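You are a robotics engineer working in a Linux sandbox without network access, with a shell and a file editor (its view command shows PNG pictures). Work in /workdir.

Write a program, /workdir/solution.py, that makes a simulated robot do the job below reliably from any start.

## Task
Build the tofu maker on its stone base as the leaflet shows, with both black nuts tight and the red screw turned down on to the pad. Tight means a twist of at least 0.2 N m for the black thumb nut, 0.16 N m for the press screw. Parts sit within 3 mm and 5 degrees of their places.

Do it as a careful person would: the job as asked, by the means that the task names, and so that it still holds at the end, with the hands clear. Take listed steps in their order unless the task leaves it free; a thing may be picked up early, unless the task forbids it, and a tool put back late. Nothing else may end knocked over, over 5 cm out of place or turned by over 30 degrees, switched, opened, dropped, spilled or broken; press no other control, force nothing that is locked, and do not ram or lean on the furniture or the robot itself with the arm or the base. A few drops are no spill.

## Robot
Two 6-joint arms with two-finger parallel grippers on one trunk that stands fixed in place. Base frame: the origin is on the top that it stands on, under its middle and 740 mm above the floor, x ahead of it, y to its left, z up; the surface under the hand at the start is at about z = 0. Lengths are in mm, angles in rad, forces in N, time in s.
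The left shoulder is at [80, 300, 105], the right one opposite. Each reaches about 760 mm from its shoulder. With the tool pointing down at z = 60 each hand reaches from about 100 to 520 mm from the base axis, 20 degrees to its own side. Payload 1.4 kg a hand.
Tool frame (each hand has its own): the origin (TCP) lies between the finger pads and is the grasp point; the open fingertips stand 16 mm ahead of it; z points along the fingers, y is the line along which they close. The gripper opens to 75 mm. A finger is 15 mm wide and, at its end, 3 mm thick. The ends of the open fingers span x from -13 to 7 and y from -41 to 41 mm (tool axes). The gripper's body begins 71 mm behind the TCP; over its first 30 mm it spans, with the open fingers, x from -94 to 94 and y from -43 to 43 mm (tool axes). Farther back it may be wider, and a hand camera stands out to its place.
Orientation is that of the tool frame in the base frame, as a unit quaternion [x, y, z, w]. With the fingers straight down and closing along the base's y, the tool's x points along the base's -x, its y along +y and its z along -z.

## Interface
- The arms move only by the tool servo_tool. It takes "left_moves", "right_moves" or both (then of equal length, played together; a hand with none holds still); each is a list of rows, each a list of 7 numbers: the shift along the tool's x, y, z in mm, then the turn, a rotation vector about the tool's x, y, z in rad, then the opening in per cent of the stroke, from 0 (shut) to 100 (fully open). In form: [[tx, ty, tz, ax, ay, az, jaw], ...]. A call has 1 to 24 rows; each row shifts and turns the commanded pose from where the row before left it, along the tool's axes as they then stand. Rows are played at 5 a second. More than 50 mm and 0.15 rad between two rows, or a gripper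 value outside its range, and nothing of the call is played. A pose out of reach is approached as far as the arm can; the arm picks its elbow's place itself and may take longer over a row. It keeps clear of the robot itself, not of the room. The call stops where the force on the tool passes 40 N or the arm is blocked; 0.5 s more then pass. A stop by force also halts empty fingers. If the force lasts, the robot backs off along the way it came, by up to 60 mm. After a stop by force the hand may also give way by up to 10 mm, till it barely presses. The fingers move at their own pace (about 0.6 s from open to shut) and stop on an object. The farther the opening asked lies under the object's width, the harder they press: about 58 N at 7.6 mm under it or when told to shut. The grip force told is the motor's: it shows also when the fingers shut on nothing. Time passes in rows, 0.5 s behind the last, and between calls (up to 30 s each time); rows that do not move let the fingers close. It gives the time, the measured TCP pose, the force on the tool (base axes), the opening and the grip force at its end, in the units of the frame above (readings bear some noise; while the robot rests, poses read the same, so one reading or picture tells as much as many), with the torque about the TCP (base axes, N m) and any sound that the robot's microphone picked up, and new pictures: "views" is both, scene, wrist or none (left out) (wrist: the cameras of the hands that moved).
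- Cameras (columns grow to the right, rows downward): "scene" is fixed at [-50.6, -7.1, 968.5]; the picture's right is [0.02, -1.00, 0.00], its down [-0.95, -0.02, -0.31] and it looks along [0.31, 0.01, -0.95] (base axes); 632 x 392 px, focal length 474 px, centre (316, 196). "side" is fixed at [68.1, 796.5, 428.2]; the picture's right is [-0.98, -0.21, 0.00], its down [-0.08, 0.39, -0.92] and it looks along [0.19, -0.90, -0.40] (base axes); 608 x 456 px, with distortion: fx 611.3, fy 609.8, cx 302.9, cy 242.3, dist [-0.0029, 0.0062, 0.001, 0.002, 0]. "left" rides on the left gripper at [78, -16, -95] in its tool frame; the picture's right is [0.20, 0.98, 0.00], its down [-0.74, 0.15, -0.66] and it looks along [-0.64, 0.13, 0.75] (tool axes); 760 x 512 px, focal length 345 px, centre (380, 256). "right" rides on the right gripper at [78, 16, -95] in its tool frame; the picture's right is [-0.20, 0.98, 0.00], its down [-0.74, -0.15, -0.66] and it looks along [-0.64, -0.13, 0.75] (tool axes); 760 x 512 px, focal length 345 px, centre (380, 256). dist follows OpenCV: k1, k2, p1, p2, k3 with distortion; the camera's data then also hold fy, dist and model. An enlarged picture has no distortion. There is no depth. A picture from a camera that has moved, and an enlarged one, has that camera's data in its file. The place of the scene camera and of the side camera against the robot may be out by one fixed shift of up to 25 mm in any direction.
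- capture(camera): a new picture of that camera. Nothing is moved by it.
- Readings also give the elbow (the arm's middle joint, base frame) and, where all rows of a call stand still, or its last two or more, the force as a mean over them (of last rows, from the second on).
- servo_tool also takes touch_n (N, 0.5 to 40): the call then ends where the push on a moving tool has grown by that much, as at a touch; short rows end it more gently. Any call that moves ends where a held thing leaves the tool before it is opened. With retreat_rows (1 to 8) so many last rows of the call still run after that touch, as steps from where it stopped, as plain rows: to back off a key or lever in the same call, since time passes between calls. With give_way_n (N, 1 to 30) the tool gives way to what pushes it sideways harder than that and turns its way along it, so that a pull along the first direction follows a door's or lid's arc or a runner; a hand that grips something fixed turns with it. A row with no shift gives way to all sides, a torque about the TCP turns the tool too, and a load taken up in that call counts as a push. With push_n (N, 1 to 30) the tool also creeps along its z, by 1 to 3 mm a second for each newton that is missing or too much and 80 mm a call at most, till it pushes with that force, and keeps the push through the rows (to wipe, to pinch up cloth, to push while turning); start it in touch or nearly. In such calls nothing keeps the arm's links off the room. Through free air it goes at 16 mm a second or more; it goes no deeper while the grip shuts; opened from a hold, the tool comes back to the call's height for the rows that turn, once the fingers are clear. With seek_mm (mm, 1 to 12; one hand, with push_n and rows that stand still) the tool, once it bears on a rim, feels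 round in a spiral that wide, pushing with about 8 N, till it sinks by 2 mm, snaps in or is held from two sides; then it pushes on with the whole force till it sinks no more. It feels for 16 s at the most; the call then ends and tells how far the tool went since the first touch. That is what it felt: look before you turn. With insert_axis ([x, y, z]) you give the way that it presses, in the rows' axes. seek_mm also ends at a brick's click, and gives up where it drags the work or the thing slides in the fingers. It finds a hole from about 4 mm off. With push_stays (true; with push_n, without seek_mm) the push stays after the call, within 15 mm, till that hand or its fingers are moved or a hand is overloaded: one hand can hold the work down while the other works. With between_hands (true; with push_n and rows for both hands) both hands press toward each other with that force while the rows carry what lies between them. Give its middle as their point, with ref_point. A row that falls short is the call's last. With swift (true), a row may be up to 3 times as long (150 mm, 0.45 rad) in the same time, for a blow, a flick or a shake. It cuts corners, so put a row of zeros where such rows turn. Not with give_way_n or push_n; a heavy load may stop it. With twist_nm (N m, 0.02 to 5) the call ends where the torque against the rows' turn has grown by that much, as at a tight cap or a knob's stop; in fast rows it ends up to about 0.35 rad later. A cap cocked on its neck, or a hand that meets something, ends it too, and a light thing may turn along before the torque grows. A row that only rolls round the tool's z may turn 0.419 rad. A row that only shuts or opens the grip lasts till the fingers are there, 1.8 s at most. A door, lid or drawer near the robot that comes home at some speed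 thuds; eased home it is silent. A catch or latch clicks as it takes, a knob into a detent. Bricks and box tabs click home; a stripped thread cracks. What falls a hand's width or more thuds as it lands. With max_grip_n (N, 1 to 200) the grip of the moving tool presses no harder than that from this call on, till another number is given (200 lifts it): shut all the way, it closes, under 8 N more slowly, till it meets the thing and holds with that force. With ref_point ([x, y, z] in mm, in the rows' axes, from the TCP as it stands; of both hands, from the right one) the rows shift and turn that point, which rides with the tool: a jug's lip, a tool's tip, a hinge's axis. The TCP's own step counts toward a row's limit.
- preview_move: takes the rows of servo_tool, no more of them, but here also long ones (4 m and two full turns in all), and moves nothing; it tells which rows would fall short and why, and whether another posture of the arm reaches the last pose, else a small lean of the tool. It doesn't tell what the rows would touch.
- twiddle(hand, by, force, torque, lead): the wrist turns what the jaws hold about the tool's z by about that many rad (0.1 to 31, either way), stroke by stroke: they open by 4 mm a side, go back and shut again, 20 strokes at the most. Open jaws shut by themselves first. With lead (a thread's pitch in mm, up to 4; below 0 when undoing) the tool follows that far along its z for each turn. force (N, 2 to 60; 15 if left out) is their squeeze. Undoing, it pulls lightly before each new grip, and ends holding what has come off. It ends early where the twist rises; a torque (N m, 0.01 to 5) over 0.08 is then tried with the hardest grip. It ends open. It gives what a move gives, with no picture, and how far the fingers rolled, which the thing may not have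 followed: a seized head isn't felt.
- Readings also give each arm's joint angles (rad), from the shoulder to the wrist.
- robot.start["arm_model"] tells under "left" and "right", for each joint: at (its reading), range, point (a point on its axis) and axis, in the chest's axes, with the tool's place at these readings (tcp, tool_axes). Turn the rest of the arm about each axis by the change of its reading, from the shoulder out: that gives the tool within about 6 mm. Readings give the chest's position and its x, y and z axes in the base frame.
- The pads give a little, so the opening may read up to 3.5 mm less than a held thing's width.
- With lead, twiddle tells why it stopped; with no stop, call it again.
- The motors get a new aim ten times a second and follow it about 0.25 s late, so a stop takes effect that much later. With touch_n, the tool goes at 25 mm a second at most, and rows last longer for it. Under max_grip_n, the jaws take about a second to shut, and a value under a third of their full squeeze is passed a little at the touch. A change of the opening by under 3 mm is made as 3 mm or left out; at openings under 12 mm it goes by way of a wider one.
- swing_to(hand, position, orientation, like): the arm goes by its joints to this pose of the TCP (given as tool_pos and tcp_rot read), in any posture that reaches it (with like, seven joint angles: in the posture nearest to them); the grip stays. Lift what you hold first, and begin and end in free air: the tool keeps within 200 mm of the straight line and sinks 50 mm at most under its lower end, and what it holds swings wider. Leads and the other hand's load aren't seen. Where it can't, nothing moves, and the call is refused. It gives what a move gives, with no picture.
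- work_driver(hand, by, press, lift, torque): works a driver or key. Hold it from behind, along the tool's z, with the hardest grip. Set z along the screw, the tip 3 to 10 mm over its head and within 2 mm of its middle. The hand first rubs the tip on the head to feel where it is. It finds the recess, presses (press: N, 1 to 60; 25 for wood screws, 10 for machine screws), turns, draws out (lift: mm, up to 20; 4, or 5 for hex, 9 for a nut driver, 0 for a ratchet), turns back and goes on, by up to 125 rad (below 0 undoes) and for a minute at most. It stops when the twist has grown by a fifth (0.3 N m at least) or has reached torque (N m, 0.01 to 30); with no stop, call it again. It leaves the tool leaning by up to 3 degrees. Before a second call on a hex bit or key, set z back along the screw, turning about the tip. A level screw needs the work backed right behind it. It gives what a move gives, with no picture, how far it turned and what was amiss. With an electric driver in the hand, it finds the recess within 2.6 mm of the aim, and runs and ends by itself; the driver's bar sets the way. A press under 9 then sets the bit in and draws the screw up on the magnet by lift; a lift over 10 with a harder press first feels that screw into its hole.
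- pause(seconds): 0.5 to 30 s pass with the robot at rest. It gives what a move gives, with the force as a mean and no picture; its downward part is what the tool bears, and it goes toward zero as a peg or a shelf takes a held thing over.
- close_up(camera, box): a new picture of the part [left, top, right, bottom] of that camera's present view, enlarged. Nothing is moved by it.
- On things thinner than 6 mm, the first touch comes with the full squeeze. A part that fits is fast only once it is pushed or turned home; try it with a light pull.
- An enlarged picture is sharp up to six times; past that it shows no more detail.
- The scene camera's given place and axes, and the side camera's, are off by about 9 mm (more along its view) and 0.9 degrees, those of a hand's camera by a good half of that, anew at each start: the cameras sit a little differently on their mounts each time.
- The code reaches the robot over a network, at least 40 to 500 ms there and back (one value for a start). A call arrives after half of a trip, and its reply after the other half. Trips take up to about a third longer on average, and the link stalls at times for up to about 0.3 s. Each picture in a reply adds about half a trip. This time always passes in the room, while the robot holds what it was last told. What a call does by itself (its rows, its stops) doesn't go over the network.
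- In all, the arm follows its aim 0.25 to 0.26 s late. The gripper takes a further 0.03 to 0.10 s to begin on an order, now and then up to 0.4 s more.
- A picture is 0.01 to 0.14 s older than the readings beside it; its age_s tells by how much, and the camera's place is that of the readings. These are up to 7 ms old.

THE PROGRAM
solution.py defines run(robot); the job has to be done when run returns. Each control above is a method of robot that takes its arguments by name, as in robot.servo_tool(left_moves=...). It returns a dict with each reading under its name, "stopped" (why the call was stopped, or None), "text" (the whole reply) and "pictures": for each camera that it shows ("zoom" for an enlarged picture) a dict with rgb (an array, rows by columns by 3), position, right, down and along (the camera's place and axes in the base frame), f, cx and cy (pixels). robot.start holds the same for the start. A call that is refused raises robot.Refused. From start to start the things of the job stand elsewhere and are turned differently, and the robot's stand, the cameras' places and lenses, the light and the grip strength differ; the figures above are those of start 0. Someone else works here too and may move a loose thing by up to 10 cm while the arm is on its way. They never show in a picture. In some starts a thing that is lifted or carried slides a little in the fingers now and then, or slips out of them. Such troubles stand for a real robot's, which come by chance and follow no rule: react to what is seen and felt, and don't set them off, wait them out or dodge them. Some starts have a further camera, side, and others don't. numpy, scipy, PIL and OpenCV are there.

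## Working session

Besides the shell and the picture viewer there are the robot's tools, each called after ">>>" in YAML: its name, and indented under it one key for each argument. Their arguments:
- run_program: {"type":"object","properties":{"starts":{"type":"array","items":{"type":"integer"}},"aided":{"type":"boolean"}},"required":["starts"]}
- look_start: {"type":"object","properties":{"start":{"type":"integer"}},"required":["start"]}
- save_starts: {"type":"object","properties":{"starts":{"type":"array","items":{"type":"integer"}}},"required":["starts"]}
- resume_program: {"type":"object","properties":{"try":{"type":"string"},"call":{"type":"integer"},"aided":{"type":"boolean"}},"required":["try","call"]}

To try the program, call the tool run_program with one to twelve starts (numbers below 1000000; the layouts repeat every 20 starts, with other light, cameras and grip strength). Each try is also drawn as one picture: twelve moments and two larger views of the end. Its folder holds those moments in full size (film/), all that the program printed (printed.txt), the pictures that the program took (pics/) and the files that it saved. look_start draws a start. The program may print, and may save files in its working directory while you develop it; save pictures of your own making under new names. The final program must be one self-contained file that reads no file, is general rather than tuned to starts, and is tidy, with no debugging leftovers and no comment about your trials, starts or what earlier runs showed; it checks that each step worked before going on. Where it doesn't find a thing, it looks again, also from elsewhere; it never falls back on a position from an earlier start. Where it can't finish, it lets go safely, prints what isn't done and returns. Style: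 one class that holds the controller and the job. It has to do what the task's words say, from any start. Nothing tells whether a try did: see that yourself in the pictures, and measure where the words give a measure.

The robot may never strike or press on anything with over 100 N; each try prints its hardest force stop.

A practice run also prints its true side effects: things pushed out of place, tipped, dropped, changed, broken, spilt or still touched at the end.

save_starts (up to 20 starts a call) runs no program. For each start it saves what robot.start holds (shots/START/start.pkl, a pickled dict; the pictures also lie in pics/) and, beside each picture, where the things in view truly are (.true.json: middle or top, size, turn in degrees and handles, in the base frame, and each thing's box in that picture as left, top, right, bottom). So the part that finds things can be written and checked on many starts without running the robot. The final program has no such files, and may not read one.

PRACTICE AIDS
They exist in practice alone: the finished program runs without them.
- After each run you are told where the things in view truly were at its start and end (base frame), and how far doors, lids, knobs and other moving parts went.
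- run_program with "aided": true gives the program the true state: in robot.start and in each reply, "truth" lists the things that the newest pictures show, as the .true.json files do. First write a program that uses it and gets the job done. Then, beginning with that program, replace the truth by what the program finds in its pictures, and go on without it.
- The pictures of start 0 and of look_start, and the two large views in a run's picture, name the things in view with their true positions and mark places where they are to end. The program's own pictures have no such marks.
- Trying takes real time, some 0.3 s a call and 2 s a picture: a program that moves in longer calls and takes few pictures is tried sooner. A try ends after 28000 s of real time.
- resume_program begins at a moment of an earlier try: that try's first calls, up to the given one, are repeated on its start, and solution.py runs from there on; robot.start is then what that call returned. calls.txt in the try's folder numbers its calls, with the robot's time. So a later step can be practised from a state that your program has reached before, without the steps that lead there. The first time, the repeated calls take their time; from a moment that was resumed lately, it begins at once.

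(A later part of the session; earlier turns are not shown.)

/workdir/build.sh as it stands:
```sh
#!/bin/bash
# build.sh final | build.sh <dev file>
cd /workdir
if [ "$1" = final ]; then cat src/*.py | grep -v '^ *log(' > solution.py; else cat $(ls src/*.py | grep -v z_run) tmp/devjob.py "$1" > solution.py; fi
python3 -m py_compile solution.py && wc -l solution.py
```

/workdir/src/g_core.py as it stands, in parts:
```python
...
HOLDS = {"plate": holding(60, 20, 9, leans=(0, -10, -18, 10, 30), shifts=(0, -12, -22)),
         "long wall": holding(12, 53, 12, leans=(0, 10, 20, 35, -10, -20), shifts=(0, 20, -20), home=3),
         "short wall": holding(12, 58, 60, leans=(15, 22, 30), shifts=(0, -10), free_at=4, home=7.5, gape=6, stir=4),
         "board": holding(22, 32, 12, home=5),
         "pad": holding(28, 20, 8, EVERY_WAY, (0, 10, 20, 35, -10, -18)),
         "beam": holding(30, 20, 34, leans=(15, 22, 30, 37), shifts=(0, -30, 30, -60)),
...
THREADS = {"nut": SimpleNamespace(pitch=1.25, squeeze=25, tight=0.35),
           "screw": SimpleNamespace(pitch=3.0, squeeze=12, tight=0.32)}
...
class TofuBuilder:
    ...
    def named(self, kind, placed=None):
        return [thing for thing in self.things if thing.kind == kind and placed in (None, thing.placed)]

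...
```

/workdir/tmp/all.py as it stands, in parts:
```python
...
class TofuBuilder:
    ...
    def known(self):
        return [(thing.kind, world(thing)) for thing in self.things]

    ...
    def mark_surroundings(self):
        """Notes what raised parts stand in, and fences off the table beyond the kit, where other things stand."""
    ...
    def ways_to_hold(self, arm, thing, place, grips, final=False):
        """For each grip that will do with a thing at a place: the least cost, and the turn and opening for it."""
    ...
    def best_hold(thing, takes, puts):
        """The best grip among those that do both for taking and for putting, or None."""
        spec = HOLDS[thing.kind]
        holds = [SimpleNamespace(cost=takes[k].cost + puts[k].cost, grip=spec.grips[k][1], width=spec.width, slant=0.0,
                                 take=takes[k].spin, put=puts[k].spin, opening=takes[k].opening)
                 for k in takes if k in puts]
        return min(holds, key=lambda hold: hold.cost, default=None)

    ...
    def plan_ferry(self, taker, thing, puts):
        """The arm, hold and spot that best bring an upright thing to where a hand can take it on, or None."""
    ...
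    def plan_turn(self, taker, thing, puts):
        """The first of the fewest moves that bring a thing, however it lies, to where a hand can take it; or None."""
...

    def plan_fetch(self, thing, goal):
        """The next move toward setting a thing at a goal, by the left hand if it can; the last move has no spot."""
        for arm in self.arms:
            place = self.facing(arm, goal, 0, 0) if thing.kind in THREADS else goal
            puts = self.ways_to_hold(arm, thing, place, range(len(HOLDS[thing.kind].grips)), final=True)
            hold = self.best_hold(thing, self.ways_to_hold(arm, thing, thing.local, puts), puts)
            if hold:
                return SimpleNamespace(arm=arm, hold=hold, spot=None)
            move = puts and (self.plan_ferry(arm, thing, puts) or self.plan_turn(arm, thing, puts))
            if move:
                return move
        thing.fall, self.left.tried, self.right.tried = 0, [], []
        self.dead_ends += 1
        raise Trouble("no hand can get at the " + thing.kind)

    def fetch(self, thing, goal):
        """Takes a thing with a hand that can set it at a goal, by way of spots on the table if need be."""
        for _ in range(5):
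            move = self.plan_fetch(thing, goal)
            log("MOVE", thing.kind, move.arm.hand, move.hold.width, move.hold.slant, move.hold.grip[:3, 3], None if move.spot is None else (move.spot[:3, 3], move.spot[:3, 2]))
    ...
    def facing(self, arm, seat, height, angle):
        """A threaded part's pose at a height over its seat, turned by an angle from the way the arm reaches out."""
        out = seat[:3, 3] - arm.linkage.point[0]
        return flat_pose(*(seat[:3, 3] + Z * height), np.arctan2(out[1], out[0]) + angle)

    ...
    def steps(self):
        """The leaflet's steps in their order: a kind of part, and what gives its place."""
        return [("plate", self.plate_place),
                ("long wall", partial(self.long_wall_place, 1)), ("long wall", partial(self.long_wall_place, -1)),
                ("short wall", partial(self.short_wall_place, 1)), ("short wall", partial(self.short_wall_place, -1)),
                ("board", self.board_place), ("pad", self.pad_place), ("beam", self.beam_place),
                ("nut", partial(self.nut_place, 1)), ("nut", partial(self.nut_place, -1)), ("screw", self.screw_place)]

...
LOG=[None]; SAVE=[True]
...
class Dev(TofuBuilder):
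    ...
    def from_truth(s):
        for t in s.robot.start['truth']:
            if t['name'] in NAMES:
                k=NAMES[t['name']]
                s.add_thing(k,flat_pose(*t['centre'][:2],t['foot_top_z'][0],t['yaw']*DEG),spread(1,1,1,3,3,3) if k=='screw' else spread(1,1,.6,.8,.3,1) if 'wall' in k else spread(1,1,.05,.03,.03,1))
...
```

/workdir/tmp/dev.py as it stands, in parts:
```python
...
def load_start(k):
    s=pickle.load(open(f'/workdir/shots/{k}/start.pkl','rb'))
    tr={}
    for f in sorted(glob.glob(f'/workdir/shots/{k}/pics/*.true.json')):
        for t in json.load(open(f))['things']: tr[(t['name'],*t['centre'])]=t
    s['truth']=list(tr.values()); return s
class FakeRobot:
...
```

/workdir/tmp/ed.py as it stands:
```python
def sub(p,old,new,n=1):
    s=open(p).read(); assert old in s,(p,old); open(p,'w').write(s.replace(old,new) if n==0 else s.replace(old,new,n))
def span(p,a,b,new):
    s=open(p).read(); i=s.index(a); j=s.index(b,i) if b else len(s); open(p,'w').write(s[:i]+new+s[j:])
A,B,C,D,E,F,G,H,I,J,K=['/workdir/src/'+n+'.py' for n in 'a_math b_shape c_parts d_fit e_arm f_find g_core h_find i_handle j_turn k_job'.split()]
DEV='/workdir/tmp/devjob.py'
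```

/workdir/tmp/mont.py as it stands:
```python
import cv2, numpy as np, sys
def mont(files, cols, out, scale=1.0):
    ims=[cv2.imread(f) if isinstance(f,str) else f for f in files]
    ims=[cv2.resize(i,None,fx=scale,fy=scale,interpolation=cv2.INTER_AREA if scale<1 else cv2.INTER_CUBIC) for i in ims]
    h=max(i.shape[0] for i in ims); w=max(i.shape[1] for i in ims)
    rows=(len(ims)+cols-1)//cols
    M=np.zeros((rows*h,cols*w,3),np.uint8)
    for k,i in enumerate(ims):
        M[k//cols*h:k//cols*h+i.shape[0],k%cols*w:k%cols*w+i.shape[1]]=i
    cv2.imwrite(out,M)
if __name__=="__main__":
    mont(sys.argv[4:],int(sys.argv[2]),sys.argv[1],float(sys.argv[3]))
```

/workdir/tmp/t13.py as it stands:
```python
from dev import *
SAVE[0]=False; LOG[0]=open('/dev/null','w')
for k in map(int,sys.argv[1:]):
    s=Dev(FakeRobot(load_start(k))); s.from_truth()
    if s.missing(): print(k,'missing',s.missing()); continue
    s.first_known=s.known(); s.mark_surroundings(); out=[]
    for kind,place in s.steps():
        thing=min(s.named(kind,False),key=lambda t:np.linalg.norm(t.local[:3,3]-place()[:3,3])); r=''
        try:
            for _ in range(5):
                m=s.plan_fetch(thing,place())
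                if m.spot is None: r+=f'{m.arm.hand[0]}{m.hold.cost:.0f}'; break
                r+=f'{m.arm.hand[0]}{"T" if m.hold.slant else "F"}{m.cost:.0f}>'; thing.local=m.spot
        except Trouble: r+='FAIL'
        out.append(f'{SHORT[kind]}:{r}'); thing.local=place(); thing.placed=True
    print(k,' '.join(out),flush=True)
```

```bash
cd /workdir/tmp && (OMP_NUM_THREADS=1 timeout 560 python3 t13.py 8 4 12 > /tmp/a.txt 2>&1 & OMP_NUM_THREADS=1 timeout 560 python3 t13.py 16 13 5 > /tmp/b.txt 2>&1; wait); cat /tmp/a.txt /tmp/b.txt
```

```text
8 P:l8 L:rF9>l3 L:rF9>l2 S:rF10>l5 S:rF10>l5 Bd:l3 Pd:l8 Bm:l5 N:l2 N:l1 Sc:l1
4 P:rF15>l8 L:rF9>l3 L:rF9>l2 S:rF10>l4 S:rF10>l4 Bd:l3 Pd:l3 Bm:l7 N:l2 N:l1 Sc:rT15>rT11>l19
12 P:l11 L:rF9>l3 L:rF8>l2 S:rF9>l4 S:rF9>l4 Bd:l3 Pd:l4 Bm:l6 N:l1 N:l1 Sc:rT16>rT10>l21
16 P:rF14>l8 L:rF9>l3 L:rF8>l2 S:rF10>l4 S:rF10>l4 Bd:l3 Pd:l3 Bm:l13 N:l1 N:l1 Sc:rT16>rT9>l22
13 P:rF15>l9 L:rF10>l3 L:rF8>l2 S:rF10>l4 S:rF10>l4 Bd:l3 Pd:l3 Bm:l15 N:l4 N:l1 Sc:l1
5 P:l9 L:rF9>l3 L:rF8>l2 S:rF10>l4 S:rF9>l4 Bd:l5 Pd:l3 Bm:l4 N:rF6>l1 N:l1 Sc:l1
```

```bash
cd /workdir/tmp && cat dev.py | head -60; cat devjob.py | head -130
```

```text
import pickle,sys,glob,json,time,os
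_src=''.join(open(_f).read() for _f in sorted(glob.glob('/workdir/src/*.py'))+['/workdir/tmp/devjob.py'] if 'z_run' not in _f)
open('/workdir/tmp/all.py','w').write(_src); exec(compile(_src,'/workdir/tmp/all.py','exec'))
from mont import mont
def load_start(k):
    s=pickle.load(open(f'/workdir/shots/{k}/start.pkl','rb'))
    tr={}
    for f in sorted(glob.glob(f'/workdir/shots/{k}/pics/*.true.json')):
        for t in json.load(open(f))['things']: tr[(t['name'],*t['centre'])]=t
    s['truth']=list(tr.values()); return s
class FakeRobot:
    Refused=Exception
    def __init__(s,st): s.start=st
def load_state(k,f):
    s=Dev(FakeRobot(load_start(k))); s.load('/workdir/runs/'+f); return s
class Refused(Exception): pass
class Diverged(BaseException): pass
def read_rec(run):
    out=[]; f=open(f'/workdir/runs/{run}/rec.pkl','rb'); files={}
    for p in sorted(glob.glob(f'/workdir/runs/{run}/pics/*.png'),key=lambda p:int(os.path.basename(p).split('_')[0])): files.setdefault(os.path.basename(p)[:-4].split('_')[1],[]).append(p)
    while True:
        try: e=pickle.load(f)
        except EOFError: return out
        if isinstance(e[2],dict):
            for c,p in e[2]['pictures'].items(): p['file']=files[c].pop(0)
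        out.append(e)
def with_rgb(r): return dict(r,pictures={c:dict(p,rgb=cv2.imread(p['file'])[...,::-1].copy()) for c,p in r['pictures'].items()})
class Replay:
    """Gives the recorded replies whatever is asked; raises Diverged when the calls differ by more than tol."""
    Refused=Refused
    def __init__(s,run,at=0,until=10**9,tol=5.0): s.rec=read_rec(run); s.start=with_rgb(s.rec[0][2]); s.i=at; s.until=until; s.tol=tol
    def __getattr__(s,k):
        def g(**kw):
            s.i+=1
            if s.i>=len(s.rec) or s.i>s.until: raise Diverged('end')
            m,a,r=s.rec[s.i]
            if m!=k or set(a)!=set(kw): raise Diverged(f'call {s.i}: {m} {list(a)} vs {k} {list(kw)}')
            for key in a:
                if key.endswith('moves') and np.abs(np.sum(a[key],0)-np.sum(kw[key],0))[:3].max()>s.tol: raise Diverged(f'call {s.i} rows differ')
            if isinstance(r,str): raise Refused(r)
            return with_rgb(r)
        return g
def replay(run,state=None,until=10**9,tol=5.0,out=sys.stdout):
    SAVE[0]=False; LOG[0]=out
    s=Dev(Replay(run,state or 0,until,tol))
    try:
        if state: s.load(f'/workdir/runs/{run}/s{state:04d}.pkl'); s.carry_on()
        else: s.build()
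    except Diverged as e: print('DIVERGED',e)
    return s


# ======================= dev only
import pickle, time, traceback, os, glob
np.set_printoptions(precision=1,suppress=True,linewidth=170)
NAMES={'tofu maker base':'base','drain plate':'plate','long mould wall':'long wall','short mould wall':'short wall','pressing board':'board','pressure pad':'pad','cross beam':'beam','black thumb nut':'nut','press screw':'screw'}
SHORT={'base':'B','plate':'P','long wall':'L','short wall':'S','board':'Bd','pad':'Pd','beam':'Bm','nut':'N','screw':'Sc'}
def d6(v): return np.r_[v[:3],v[3:]/DEG]
LOG=[None]; SAVE=[True]
def log(*a):
    if LOG[0] is None: LOG[0]=open('log.txt','w')
    print(*a,file=LOG[0],flush=True)
def overlay(view,bodies,blockers,scale=1):
    im=cv2.resize(view.rgb[...,::-1],None,fx=scale,fy=scale,interpolation=cv2.INTER_CUBIC).copy()
    for b in bodies:
        s=outline(view,b,blockers)
        for p,a,l,lb in zip(s.pixel,s.along,s.length,s.limb):
            q=[tuple((((p+k*a*min(l,14)*0.25)+0.5)*scale*16-8).astype(int).tolist()) for k in(-1,1)]
            cv2.line(im,q[0],q[1],(0,255,0) if lb else (255,255,0),1,cv2.LINE_AA,4)
    return im
def bare(r):
    return dict(r,pictures={c:{k:v for k,v in p.items() if k!='rgb'} for c,p in r.get('pictures',{}).items()})
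class Counting:
    def __init__(s,r):
        s._r=r; s.n=0; s.start=r.start; s.Refused=r.Refused; s.last=r.start; s.truth=r.start.get('truth')
        s.f=open('rec.pkl','wb') if SAVE[0] else None
        if s.f: pickle.dump(('start',{},bare(r.start)),s.f)
    def __getattr__(s,k):
        f=getattr(s._r,k)
        def g(**kw):
            s.n+=1
            try: r=f(**kw)
            except s.Refused as e:
                if s.f: pickle.dump((k,kw,str(e)),s.f); s.f.flush()
                raise
            if s.f: pickle.dump((k,kw,bare(r)),s.f); s.f.flush()
            if 't' in r: s.last=r
            if r.get('truth'): s.truth=r['truth']
            extra=[l for l in r.get('text','').split('\n') if l and not l.startswith(('t:','left_','right_','chest','left joints','right joints','taken'))]
            if extra and k=='servo_tool': log(f'  #{s.n} TEXT',extra)
            return r
        return g
class Dev(TofuBuilder):
    def __init__(s,robot):
        super().__init__(Counting(robot))
    def from_truth(s):
        for t in s.robot.start['truth']:
            if t['name'] in NAMES:
                k=NAMES[t['name']]
                s.add_thing(k,flat_pose(*t['centre'][:2],t['foot_top_z'][0],t['yaw']*DEG),spread(1,1,1,3,3,3) if k=='screw' else spread(1,1,.6,.8,.3,1) if 'wall' in k else spread(1,1,.05,.03,.03,1))
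    def err(s,b):
        T=world(b); ts=[t for t in s.robot.truth or [] if NAMES.get(t['name'])==b.kind]
        if not ts: return ''
        c=apply(T,(b.shape.skin.min(0)+b.shape.skin.max(0))/2)
        t=min(ts,key=lambda t:np.linalg.norm(c[:2]-t['centre'][:2])); z=apply(T,b.shape.skin)[:,2].min()
        return '(%.0f %.0f %.0f%s)'%(*(c[:2]-t['centre'][:2]),z-t['foot_top_z'][0],' tilt%s'%t['tilt'] if t.get('tilt') else '')
    def observe(s,views,*a,**k):
        t0=time.process_time(); r=super().observe(views,*a,**k)
        if SAVE[0]: cv2.imwrite(f'o{s.robot.n:04d}.jpg',overlay(views[0],s.things,s.things))
        log(f'  #{s.robot.n} t={s.robot.last["t"]} cpu{time.process_time()-t0:.1f} seen',' '.join(f"{SHORT[b.kind]}{int(b.share*100)}{s.err(b) if any(b is x for x in r) else '!'}" for b in s.things if b.share and b.parent is None))
        return r
    def track(s,arm):
        h=arm.held.local; super().track(arm); d=d6(between(np.eye(4),arm.held.local@inverse(h)))
        log(f'  #{s.robot.n} held {arm.held.kind} {arm.held.share:.2f} vis {outline(arm.view,arm.held,s.things).weight.sum():.0f} op {arm.opening} grip {s.robot.last[arm.hand+"_grip_force"]}',d,s.err(arm.held),'SLID' if np.abs(d).max()>3 else '')
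    def pick(s,arm,thing,hold):
        log('PICK',arm.hand,thing.kind,thing.local[:3,3]); return super().pick(arm,thing,hold)
    def follow(s,arm,path,*a,**k):
        r=super().follow(arm,path,*a,**k)
        log(f'#{s.robot.n} {arm.hand} at',arm.tool.local[:3,3],'miss',d6(gap(arm.tool.local,true_pose(arm,path[-1]))),'F',arm.force)
        return r
    def discover(s,view):
        t0=time.process_time(); super().discover(view); log('DISCOVER cpu %.1f missing'%(time.process_time()-t0),s.missing())
    def follow_lead(s,scene,thing,spot):
        s._views=[]; log('FOLLOW',thing.kind,spot[:3,3],spot[:3,2]); r=super().follow_lead(scene,thing,spot)
        if SAVE[0]:
            lite=lambda v:dict(rgb=v.rgb,f=v.f,centre=v.centre,cam=world(v.frame),hands=[world(h) for h in v.hands])
            pickle.dump(dict(kind=thing.kind,views=[lite(v) for v in [scene]+s._views],things=[(t.kind,t.local) for t in s.things],truth=s.robot.truth,last=thing.local,seats=thing.seats,levels=thing.levels,lead=spot,first=lite(s.first_scene),first_known=s.first_known,found=r and r.place),open('h%04d.pkl'%s.robot.n,'wb'))
            if r:
                b=new_frame(r.place,None,thing.shape); cv2.imwrite('h%04d.jpg'%s.robot.n,np.hstack([overlay(v,[b],s.things+[b]) for v in s._views]))
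        if r: h=thing.local; thing.local=r.place; log('FOUND',thing.kind,r.place[:3,3],'z axis',r.place[:3,2].round(2).tolist(),'%.2f'%r.share,s.err(thing)); thing.local=h
        del s._views
        return r
    def marked(s,view,kind):
        v=super().marked(view,kind); getattr(s,'_views',[]).append(v); return v
    def advance(s):
        if SAVE[0]: s.dump('s%04d'%s.robot.n)
        return super().advance()
    def install(s,kind,place):
        log('INSTALL',kind,'call',s.robot.n,'t',s.robot.last['t'],'cpu %.0f'%time.process_time())
        return super().install(kind,place)
    def dump(s,name):
        r=s.robot; s.robot=None; v=[(a,a.__dict__.pop('view',None)) for a in s.arms]
        sh=[(t,t.shape) for t in s.things+s.lost]; fs=s.first_scene
        if fs is not None:
            if not os.path.exists('first.pkl'): pickle.dump(fs,open('first.pkl','wb'))
            s.first_scene=os.path.abspath('first.pkl')
        for t,_ in sh: t.shape=None
        pickle.dump(dict({k:v for k,v in s.__dict__.items() if not callable(v) and k!='mishaps'},calls=r.n),open(name+'.pkl','wb')); s.robot=r
        for t,x in sh: t.shape=x
        s.first_scene=fs
        for a,x in v: a.view=x
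    def load(s,f):
        r=s.robot; s.__dict__.update(pickle.load(open(f,'rb'))); s.robot=r; s.mishaps=(Trouble,r.Refused); s.left,s.right=s.arms; r.n=s.calls
        for a in s.arms: vars(a).setdefault('tried',[]); vars(a).setdefault('lag',LAG_START); vars(a).setdefault('lag_cov',np.diag(LAG_SIGMA**2))
        vars(s).setdefault('scene_size',(392,632)); vars(s).setdefault('lost',[]); vars(s).setdefault('dead_ends',0); vars(s).setdefault('failed',[])
        if not vars(s).get('first_known'): s.first_known=[(t.kind,t.local) for t in pickle.load(open(sorted(glob.glob(os.path.dirname(f)+'/s*.pkl'))[0],'rb'))['things']]
        if isinstance(vars(s).get('first_scene'),str): s.first_scene=pickle.load(open(os.path.dirname(f)+'/first.pkl','rb'))
        for a in s.arms: a.palm.shape=PALM; a.fingers[0].shape,a.fingers[1].shape=FINGERS[1],FINGERS[-1]
        for t in s.things+s.lost: t.shape=SHAPES[t.kind]; vars(t).setdefault('levels',[0.]); vars(t).setdefault('hold',None); vars(t).setdefault('seats',[t.origin] if hasattr(t,'origin') else [])
    def carry_on(s):
        s.survey=lambda:None; s.calibrate=lambda a:None
        s.build()
```

```bash
cd /workdir && diff -r src_044 src | head -150; ls runs | grep -E '^04[4-7]'; grep -h "MOVE screw" runs/043_*/log.txt runs/047_*/log.txt | cut -c1-160 | head -40
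```

```text
diff -r src_044/g_core.py src/g_core.py
8c8
< def holding(width, height, entry, spins=(0, 180), leans=(0, 10, 20, 35), shifts=(0,), veers=(0,),
---
> def holding(width, height, entry, spins=(0, 180), leans=(0, 10, 20, 35), shifts=(0,),
11,16c11,15
<     something, the turns that it looks the same after, the hand's leans, shifts and turns on it, how high over its place
<     it is let go, under what height nothing can hold it up any more, how far the fingers open to let it go, and how
<     widely it may be slid about on what holds it up."""
<     grips = [(0.05 * abs(lean - leans[0]) + 0.02 * abs(shift - shifts[0]) + 0.5 * veer,
<               flat_pose(0, 0, 0, veer * DEG) @ hand_pose((shift, 0, height), 0, lean * DEG))
<              for veer in veers for lean in leans for shift in shifts]
---
>     something, the turns that it looks the same after, the hand's leans and shifts on it, how high over its place it is
>     let go, under what height nothing can hold it up any more, how far the fingers open to let it go, and how widely it
>     may be slid about on what holds it up."""
>     grips = [(0.05 * abs(lean - leans[0]) + 0.02 * abs(shift - shifts[0]), hand_pose((shift, 0, height), 0, lean * DEG))
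>              for lean in leans for shift in shifts]
28c27,31
<          "screw": holding(39, 66, 34, range(0, 360, 60), (35, 28, 21, 43, 51), (-3,), (0, 30), free_at=9.5, home=14)}
---
>          "screw": holding(39, 66, 34, range(0, 360, 60), (35, 28, 21, 43, 51), (-3,), free_at=9.5, home=14)}
> 
> # A fallen screw may also be taken across two lobes, far enough out for the fingers' heels to clear the table.
> HOLDS["screw"].grips += [(15, flat_pose(0, 0, 0, 30 * DEG) @ hand_pose((-8, 0, 66), 0, lean * DEG))
>                          for lean in (25, 35, 43, 51, 54)]
47a51,53
> # The hand cannot make a quarter turn close to the table, so the low parts are let go tipped (deg) and sink to rest.
> TIPS = {"pad": (0, -16, 16), "nut": (0, -16, 16)}
> 
54,56c60,63
< def rests_of(kind):
<     """The poses in which a part may be left on the table."""
<     return [pose(-Z * (SHAPES[kind].skin @ SIDES[k][2]).min(), SIDES[k]) for k in RESTS[kind]]
---
> def rests_of(kind, tip=0):
>     """The poses in which a part may be left on the table, or those tipped by some degrees about its y."""
>     sides = [SIDES[k] @ turn(Y * tip * DEG) for k in RESTS[kind]]
>     return [pose(-Z * (SHAPES[kind].skin @ side[2]).min(), side) for side in sides]
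102a110,112
> # How far ahead and how high the trunk reaches between the shoulders.
> TRUNK = (80, 76)
> 
105a116,118
> # The least number of edge pieces in view that tell how a part sits in the fingers.
> GLIMPSE = 14
> 
121a135
>         self.dead_ends = 0
267c281
<         """Fits what a hand holds to its newest picture; searches farther where it has slid in the fingers."""
---
>         """Fits what a hand holds to its newest picture, unless that hides it; searches farther where it has slid."""
268a283,284
>         if outline(arm.view, thing, self.things).weight.sum() < GLIMPSE:
>             return
275c291
<                        key=lambda trial: trial.share)
---
>                        key=lambda trial: trial.share * (trial.amount > FOUND * GLIMPSE))
277c293
<         if best.share >= SEEN:
---
>         if best.share >= SEEN and best.amount > SEEN * GLIMPSE:
377c393
<                        distance_to_line(skin, *joints[1:3]) - 57)
---
>                        distance_to_line(skin, *joints[1:3]) - 57, (skins[2][:, ::2] - TRUNK).max(1).min())
421c437
<         for height in [0] + list(np.arange(max(ends), 340, 25.0)):
---
>         for height in [0, *np.arange(max(ends), 340, 25.0), *np.arange(max(ends) - 25, min(ends), -25.0)]:
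436a453,467
>     def back_out(self, arm):
>         """Takes a cramped hand a short step to where it and its joints have more room; tells whether there was one."""
>         def room(angles):
>             return min(self.clearance(arm, angles, arm.opening, None, arm.held, 60), 4 * joint_room(arm, angles) / DEG)
> 
>         here, most = arm.tool.local, np.array([12, 12, 12, 0.06, 0.06, 0.06])
>         steps = self.draws.uniform(-most * (1, 1, 0, 1, 1, 1), most, (80, 6))
>         postures = [angles_for(arm, pose(here[:3, 3] + step[:3], turn(step[3:]) @ here[:3, :3]), arm.angles, -np.inf)
>                     for step in steps]
>         best, before = max((angles for angles in postures if angles is not None), key=room), room(arm.angles)
>         log("BACK OUT", before, room(best))
>         if room(best) > before + 2:
>             self.follow(arm, np.array([arm.angles, best]), 10)
>         return room(arm.angles) > before + 1
> 
443,444c474
<         if legs is None and goal is not PARKS[arm.hand]:
<             self.park(arm)
---
>         while legs is None and (self.back_out if goal is PARKS[arm.hand] else self.park)(arm):
454c484,486
<         if np.linalg.norm(PARKS[arm.hand][:3, 3] - arm.tool.local[:3, 3]) > 40:
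---
>         """Takes a hand out of the way; tells whether it had to move."""
>         away = np.linalg.norm(PARKS[arm.hand][:3, 3] - arm.tool.local[:3, 3]) > 40
>         if away:
455a488
>         return away
diff -r src_044/i_handle.py src/i_handle.py
60,61c60,61
<         """Free poses on the table, drawn at random, in which a thing lies as it does at rest."""
<         places = self.draws.uniform((185, -210, 0, 0), (440, 230, 0, 2 * np.pi), (700, 4))
---
>         """Free poses on the table in which a thing lies as it does at rest; the same ones till a plan fails."""
>         places = np.random.default_rng(self.dead_ends).uniform((185, -210, 0, 0), (440, 230, 0, 2 * np.pi), (700, 4))
79c79
<                     plans.append(SimpleNamespace(cost=total, arm=arm, hold=hold, spot=spot @ hold.put))
---
>                     plans.append(SimpleNamespace(cost=total, arm=arm, hold=hold, spot=spot @ hold.put, tip=np.eye(4)))
87c87
<         rests = rests_of(kind)
---
>         rests, tips = rests_of(kind), TIPS.get(kind, [0])
89c89,90
<         at_rest = np.array([awkwardness(rest @ pinches.grips, pinches.widths) for rest in rests])
---
>         leaving = np.array([[awkwardness(rest @ pinches.grips, pinches.widths) + abs(tip) / 30
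>                              for rest in rests_of(kind, tip)] for tip in tips])
95,96c96,101
<                 return at_rest + (at_rest + pinches.unsure + ahead(moves - 1).min(0)).min(1, keepdims=True)
<             return np.where(np.arange(len(rests))[:, None] == 0, at_rest, np.inf)
---
>                 return leaving.min(0) + (leaving[0] + pinches.unsure + ahead(moves - 1).min(0)).min(1, keepdims=True)
>             return np.where(np.arange(len(rests))[:, None] == 0, leaving.min(0), np.inf)
> 
>         @cache
>         def tip_for(rest, k):
>             return inverse(rests[rest]) @ rests_of(kind, tips[leaving[:, rest, k].argmin()])[rest]
111,112c116,117
<             """A spot where an arm can leave the thing from a pinch, so many moves from the end; its cost first."""
<             costs = ((cost + cost_of(self.arms[a], k, spot, 9), rest, n)
---
>             """How an arm can leave the thing from a pinch, so many moves from the end: cost, spot and tip; or None."""
>             costs = ((cost + cost_of(self.arms[a], k, spot @ tip_for(rest, k), 9), rest, n)
115,116c120,122
<             fitting = sorted(itertools.islice((entry for entry in costs if entry[0] < np.inf), 8))
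<             return next(((cost, spots[rest][n][1]) for cost, rest, n in fitting if goes_on(rest, n, moves)), None)
---
>             fitting = ((cost, rest, n) for cost, rest, n in costs if cost < np.inf and (moves or goes_on(rest, n, 0)))
>             return next(((cost, spots[rest][n][1], tip_for(rest, k))
>                          for cost, rest, n in sorted(itertools.islice(fitting, 8)) if goes_on(rest, n, moves)), None)
126c132
<                     width = pinches.widths[k]
---
>                     width, (more, spot, tip) = pinches.widths[k], put(a, k, moves)
129c135
<                     yield SimpleNamespace(cost=cost + put(a, k, moves)[0], arm=arm, hold=hold, spot=put(a, k, moves)[1])
044_start300
044_start301
044_start302
044_start303
044_start304
044_start305
044_start306
044_start307
045_start308
045_start309
045_start310
045_start311
045_start312
045_start313
045_start314
045_start315
046_start1
046_start14
046_start312
046_start6
046_start8
047_start10
047_start13
047_start16
047_start17
047_start2
047_start4
MOVE screw right 39 0.0 [-3.  0. 66.] None
MOVE screw left 39 0.0 [-3.  0. 66.] None
MOVE screw left 39 0.0 [-3.  0. 66.] None
MOVE screw right 39 0.0 [-3.  0. 66.] None
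MOVE screw left 39 0.0 [-3.  0. 66.] None
MOVE screw left 39 0.0 [-3.  0. 66.] None
MOVE screw left 39 0.0 [-3.  0. 66.] None
MOVE screw left 39 0.0 [-3.  0. 66.] None
MOVE screw left 39 0.0 [-3.  0. 66.] None
MOVE screw left 39 0.0 [-3.  0. 66.] None
MOVE screw left 39 0.0 [-3.  0. 66.] None
MOVE screw right 43.7 35.0 [ 0.  11.5 67.1] (array([189.8, -18.8,  19.4]), array([ 0.5, -0.8,  0. ]))
MOVE screw right 43.7 35.0 [ 0.   3.9 61.8] (array([304.4, -61.8,  19.4]), array([-0.9, -0.5,  0. ]))
MOVE screw left 39 0.0 [-6.9 -4.  66. ] None
MOVE screw left 39 0.0 [-6.9 -4.  66. ] None
MOVE screw left 39 0.0 [-3.  0. 66.] None
MOVE screw right 9.4 35.0 [ 0.  10.5 30.4] (array([215.3, -44.2,  19.4]), array([-0.8,  0.6,  0. ]))
MOVE screw right 9.4 35.0 [ 0.  10.5 30.4] (array([215.3, -44.2,  19.4]), array([-0.8,  0.6,  0. ]))
MOVE screw right 9.4 35.0 [ 0.  10.5 30.4] (array([228.1, -14.5,  19.4]), array([-0.7,  0.7,  0. ]))
MOVE screw right 9.4 35.0 [ 0.   7.3 32.7] (array([215.1, -51.5,  19.4]), array([-0.6,  0.8,  0. ]))
MOVE screw right 43.7 35.0 [ 0.  12.3 50.7] (array([228.9, -72.3,  19.4]), array([-0.7,  0.7,  0. ]))
MOVE screw left 39 0.0 [-3.  0. 66.] None
MOVE screw left 9.4 35.0 [ 0.  10.5 30.4] (array([268.9, -92. ,  19.4]), array([1. , 0.2, 0. ]))
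MOVE screw right 43.7 35.0 [ 0.  4. 61.] (array([244.2, 119.5,  19.4]), array([-1. ,  0.2,  0. ]))
MOVE screw left 39 0.0 [-6.9 -4.  66. ] None
MOVE screw left 39 0.0 [-6.9 -4.  66. ] None
MOVE screw left 43.7 35.0 [ 0.   8.7 63.5] (array([196.7, 146.2,  19.4]), array([-1., -0.,  0.]))
MOVE screw left 39 0.0 [-6.9 -4.  66. ] None
MOVE screw left 39 0.0 [-6.9 -4.  66. ] None
MOVE screw left 43.7 35.0 [ 0.  4. 61.] (array([232. , 179.8,  19.4]), array([-1. , -0.1,  0. ]))
MOVE screw left 39 0.0 [-6.9 -4.  66. ] None
MOVE screw left 39 0.0 [-6.9 -4.  66. ] None
MOVE screw right 43.7 35.0 [ 0.   7.9 65.2] (array([189.8, -18.8,  19.4]), array([ 0.5, -0.8,  0. ]))
MOVE screw right 43.7 35.0 [ 0.   8.8 62.9] (array([319.2, -71.3,  19.4]), array([-1. , -0.3,  0. ]))
MOVE screw left 39 0.0 [-6.9 -4.  66. ] None
MOVE screw right 9.4 35.0 [ 0.   7.3 32.7] (array([223.2,  -7. ,  19.4]), array([-0.7,  0.7,  0. ]))
MOVE screw left 43.7 35.0 [ 0.   8.8 62.9] (array([244.2, 119.5,  19.4]), array([-1. ,  0.2,  0. ]))
MOVE screw left 39 0.0 [-6.9 -4.  66. ] None
MOVE screw left 39 0.0 [-6.9 -4.  66. ] None
MOVE screw right 43.7 35.0 [ 0.   8.9 62.3] (array([196.7, 146.2,  19.4]), array([-1., -0.,  0.]))
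```

```bash
cd /workdir/tmp && cat > t24.py <<'E'
from dev import *
import dev
SAVE[0]=False; LOG[0]=open('/dev/null','w')
for k in map(int,sys.argv[1:]):
    s=Dev(FakeRobot(load_start(k))); s.from_truth()
    s.first_known=s.known(); s.mark_surroundings()
    for kind,place in s.steps():
        thing=min(s.named(kind,False),key=lambda t:np.linalg.norm(t.local[:3,3]-place()[:3,3]))
        if kind!='screw': thing.local=place(); thing.placed=True
    for trunk in [(-999,-999),(80,76)]:
        dev.TRUNK=trunk
        for arm in s.arms:
            pl=s.facing(arm,place(),0,0)
            puts=s.ways_to_hold(arm,thing,pl,range(len(HOLDS['screw'].grips)),final=True)
            takes=s.ways_to_hold(arm,thing,thing.local,range(len(HOLDS['screw'].grips)))
            print(k,trunk,arm.hand,thing.local[:3,3],'puts',{k:round(float(v.cost),1) for k,v in puts.items()},'takes',{k:round(float(v.cost),1) for k,v in takes.items()})
E
OMP_NUM_THREADS=1 python3 t24.py 4 12 16; grep -H "MOVE screw" ../runs/043_*/log.txt ../runs/047_*/log.txt | awk -F: '!s[$1]++' | cut -c1-150
```

```text
4 (-999, -999) left [176. 264.   6.] puts {0: 0.6, 1: 1.1, 2: 2.5, 3: 0.6, 4: 0.7, 5: 9.4, 6: 8.3, 7: 8.0, 8: 7.9, 9: 7.9} takes {}
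4 (-999, -999) right [176. 264.   6.] puts {3: 0.7, 4: 0.7, 7: 8.4, 8: 7.9, 9: 7.9} takes {0: 0.6, 3: 0.5, 4: 0.6, 6: 8.2, 7: 7.8, 8: 7.7, 9: 7.7}
4 (80, 76) left [176. 264.   6.] puts {0: 0.6, 1: 1.1, 2: 2.5, 3: 0.6, 4: 0.7, 5: 9.4, 6: 8.3, 7: 8.0, 8: 7.9, 9: 7.9} takes {}
4 (80, 76) right [176. 264.   6.] puts {3: 0.7, 4: 0.7, 7: 8.4, 8: 7.9, 9: 7.9} takes {0: 0.6, 3: 0.5, 4: 0.6, 6: 8.2, 7: 7.8, 8: 7.7, 9: 7.7}
12 (-999, -999) left [164. 298.   6.] puts {0: 0.6, 1: 1.1, 2: 2.4, 3: 0.6, 4: 0.7, 5: 9.3, 6: 8.3, 7: 8.1, 8: 7.9, 9: 7.9} takes {}
12 (-999, -999) right [164. 298.   6.] puts {3: 0.8, 4: 0.7, 8: 7.9, 9: 7.9} takes {3: 0.6, 4: 0.7, 7: 9.8, 8: 7.9, 9: 7.8}
12 (80, 76) left [164. 298.   6.] puts {0: 0.6, 1: 1.1, 2: 2.4, 3: 0.6, 4: 0.7, 5: 9.3, 6: 8.3, 7: 8.1, 8: 7.9, 9: 7.9} takes {}
12 (80, 76) right [164. 298.   6.] puts {3: 0.8, 4: 0.7, 8: 7.9, 9: 7.9} takes {3: 0.6, 4: 0.7, 7: 9.8, 8: 7.9, 9: 7.8}
16 (-999, -999) left [172. 280.   6.] puts {0: 0.6, 1: 1.1, 2: 2.4, 3: 0.6, 4: 0.7, 5: 9.3, 6: 8.3, 7: 8.0, 8: 7.9, 9: 7.9} takes {}
16 (-999, -999) right [172. 280.   6.] puts {3: 0.7, 4: 0.7, 7: 8.2, 8: 7.9, 9: 7.8} takes {3: 0.6, 4: 0.6, 7: 7.8, 8: 7.7, 9: 7.7}
16 (80, 76) left [172. 280.   6.] puts {0: 0.6, 1: 1.1, 2: 2.4, 3: 0.6, 4: 0.7, 5: 9.3, 6: 8.3, 7: 8.0, 8: 7.9, 9: 7.9} takes {}
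16 (80, 76) right [172. 280.   6.] puts {3: 0.7, 4: 0.7, 7: 8.2, 8: 7.9, 9: 7.8} takes {3: 0.6, 4: 0.6, 7: 7.8, 8: 7.7, 9: 7.7}
../runs/043_start12/log.txt:MOVE screw right 39 0.0 [-3.  0. 66.] None
../runs/043_start17/log.txt:MOVE screw left 39 0.0 [-3.  0. 66.] None
../runs/043_start202/log.txt:MOVE screw left 39 0.0 [-3.  0. 66.] None
../runs/043_start216/log.txt:MOVE screw right 39 0.0 [-3.  0. 66.] None
../runs/043_start28/log.txt:MOVE screw left 39 0.0 [-3.  0. 66.] None
../runs/043_start8/log.txt:MOVE screw left 39 0.0 [-3.  0. 66.] None
../runs/047_start10/log.txt:MOVE screw left 39 0.0 [-3.  0. 66.] None
../runs/047_start13/log.txt:MOVE screw left 39 0.0 [-3.  0. 66.] None
../runs/047_start16/log.txt:MOVE screw right 43.7 35.0 [ 0.  11.5 67.1] (array([189.8, -18.8,  19.4]), array([ 0.5, -0.8,  0. ]))
../runs/047_start17/log.txt:MOVE screw left 39 0.0 [-3.  0. 66.] None
../runs/047_start2/log.txt:MOVE screw left 39 0.0 [-3.  0. 66.] None
../runs/047_start4/log.txt:MOVE screw right 43.7 35.0 [ 0.   7.9 65.2] (array([189.8, -18.8,  19.4]), array([ 0.5, -0.8,  0. ]))
```

```bash
cd /workdir/tmp && python3 - <<'E'
from ed import *
span(I,"    def plan_fetch(","        thing.fall, self.left.tried",'''    def plan_fetch(self, thing, goal):
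        """The next move toward setting a thing at a goal, by the left hand if it can, and without turning the thing
        over if it can; the last move has no spot."""
        takers = []
        for arm in self.arms:
            place = self.facing(arm, goal, 0, 0) if thing.kind in THREADS else goal
            puts = self.ways_to_hold(arm, thing, place, range(len(HOLDS[thing.kind].grips)), final=True)
            hold = self.best_hold(thing, self.ways_to_hold(arm, thing, thing.local, puts), puts)
            if hold:
                return SimpleNamespace(arm=arm, hold=hold, spot=None)
            move = puts and self.plan_ferry(arm, thing, puts)
            if move:
                return move
            takers.append((arm, puts))
        for arm, puts in takers:
            move = puts and self.plan_turn(arm, thing, puts)
            if move:
                return move
''')
E
cd /workdir && ./build.sh final && cd tmp && (OMP_NUM_THREADS=1 nohup python3 t13.py 4 12 0 1 2 3 6 7 8 > /tmp/a.txt 2>&1 & sleep 3; OMP_NUM_THREADS=1 nohup python3 t13.py 16 9 10 11 14 15 17 18 > /tmp/b.txt 2>&1; wait); cat /tmp/a.txt /tmp/b.txt
```

```text
2503 solution.py
4 P:rF15>l8 L:rF9>l3 L:rF9>l2 S:rF10>l4 S:rF10>l4 Bd:l3 Pd:l3 Bm:l7 N:l2 N:l1 Sc:r1
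12 P:l11 L:rF9>l3 L:rF8>l2 S:rF9>l4 S:rF9>l4 Bd:l3 Pd:l4 Bm:l6 N:l1 N:l1 Sc:r1
0 P:rF13>l8 L:rF9>l3 L:rF8>l2 S:rF9>l4 S:rF9>l4 Bd:l3 Pd:l3 Bm:l7 N:rF6>l1 N:l1 Sc:l2
1 P:l13 L:rF9>l3 L:rF8>l2 S:rF10>l4 S:rF10>l4 Bd:rF11>l3 Pd:l3 Bm:l4 N:l2 N:l1 Sc:l1
2 P:rF14>l8 L:rF9>l3 L:rF9>l2 S:rF10>l4 S:rF10>l4 Bd:l3 Pd:l3 Bm:l5 N:l5 N:l1 Sc:l2
3 P:lF18>l9 L:rF10>l3 L:rF9>l2 S:rF10>l4 S:rF10>l4 Bd:l3 Pd:l4 Bm:l4 N:l1 N:l1 Sc:l1
6 P:rF15>l9 L:rF10>l3 L:rF9>l2 S:rF10>l4 S:rF10>l4 Bd:l3 Pd:l3 Bm:l4 N:l2 N:l1 Sc:r1
7 P:l8 L:rF9>l3 L:rF8>l2 S:rF9>l4 S:rF9>l4 Bd:l3 Pd:l3 Bm:l7 N:rF6>l1 N:l1 Sc:l1
8 P:l8 L:rF9>l3 L:rF9>l2 S:rF10>l5 S:rF10>l5 Bd:l3 Pd:l8 Bm:l5 N:l2 N:l1 Sc:l1
16 P:rF14>l8 L:rF9>l3 L:rF8>l2 S:rF10>l4 S:rF10>l4 Bd:l3 Pd:l3 Bm:l13 N:l1 N:l1 Sc:r1
9 P:lF16>l8 L:rF10>l3 L:rF9>l2 S:rF10>l4 S:rF10>l4 Bd:l3 Pd:l3 Bm:l6 N:l1 N:l1 Sc:l1
10 P:l9 L:rF9>l3 L:rF8>l2 S:rF9>l4 S:rF9>l4 Bd:l3 Pd:l3 Bm:l18 N:l1 N:l2 Sc:l1
11 P:rF14>l8 L:rF9>l3 L:rF8>l2 S:rF9>l4 S:rF9>l4 Bd:l3 Pd:l3 Bm:l7 N:l1 N:l1 Sc:l1
14 P:rF14>l8 L:rF10>l3 L:rF8>l2 S:rF10>l4 S:rF10>l4 Bd:l3 Pd:l3 Bm:l5 N:rF6>l1 N:l1 Sc:l7
15 P:l11 L:rF9>l3 L:rF8>l2 S:rF10>l4 S:rF10>l4 Bd:l3 Pd:l4 Bm:l4 N:l2 N:l1 Sc:l11
17 P:l12 L:rF9>l3 L:rF8>l2 S:rF10>l4 S:rF9>l4 Bd:l3 Pd:l3 Bm:l3 N:l3 N:l1 Sc:l1
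18 P:lF16>l9 L:rF10>l3 L:rF8>l2 S:rF10>l4 S:rF10>l4 Bd:l3 Pd:l3 Bm:l10 N:l8 N:l1 Sc:l1
```

```bash
cd /workdir && awk 'length>120' solution.py | wc -l && grep -n "log(\|pickle\|open(" solution.py; rm -rf src_048; cp -r src src_048; cp solution.py solution_048.py
```

```text
0
915:    red, green, blue = np.moveaxis(np.log(image + 8.0), -1, 0)
```

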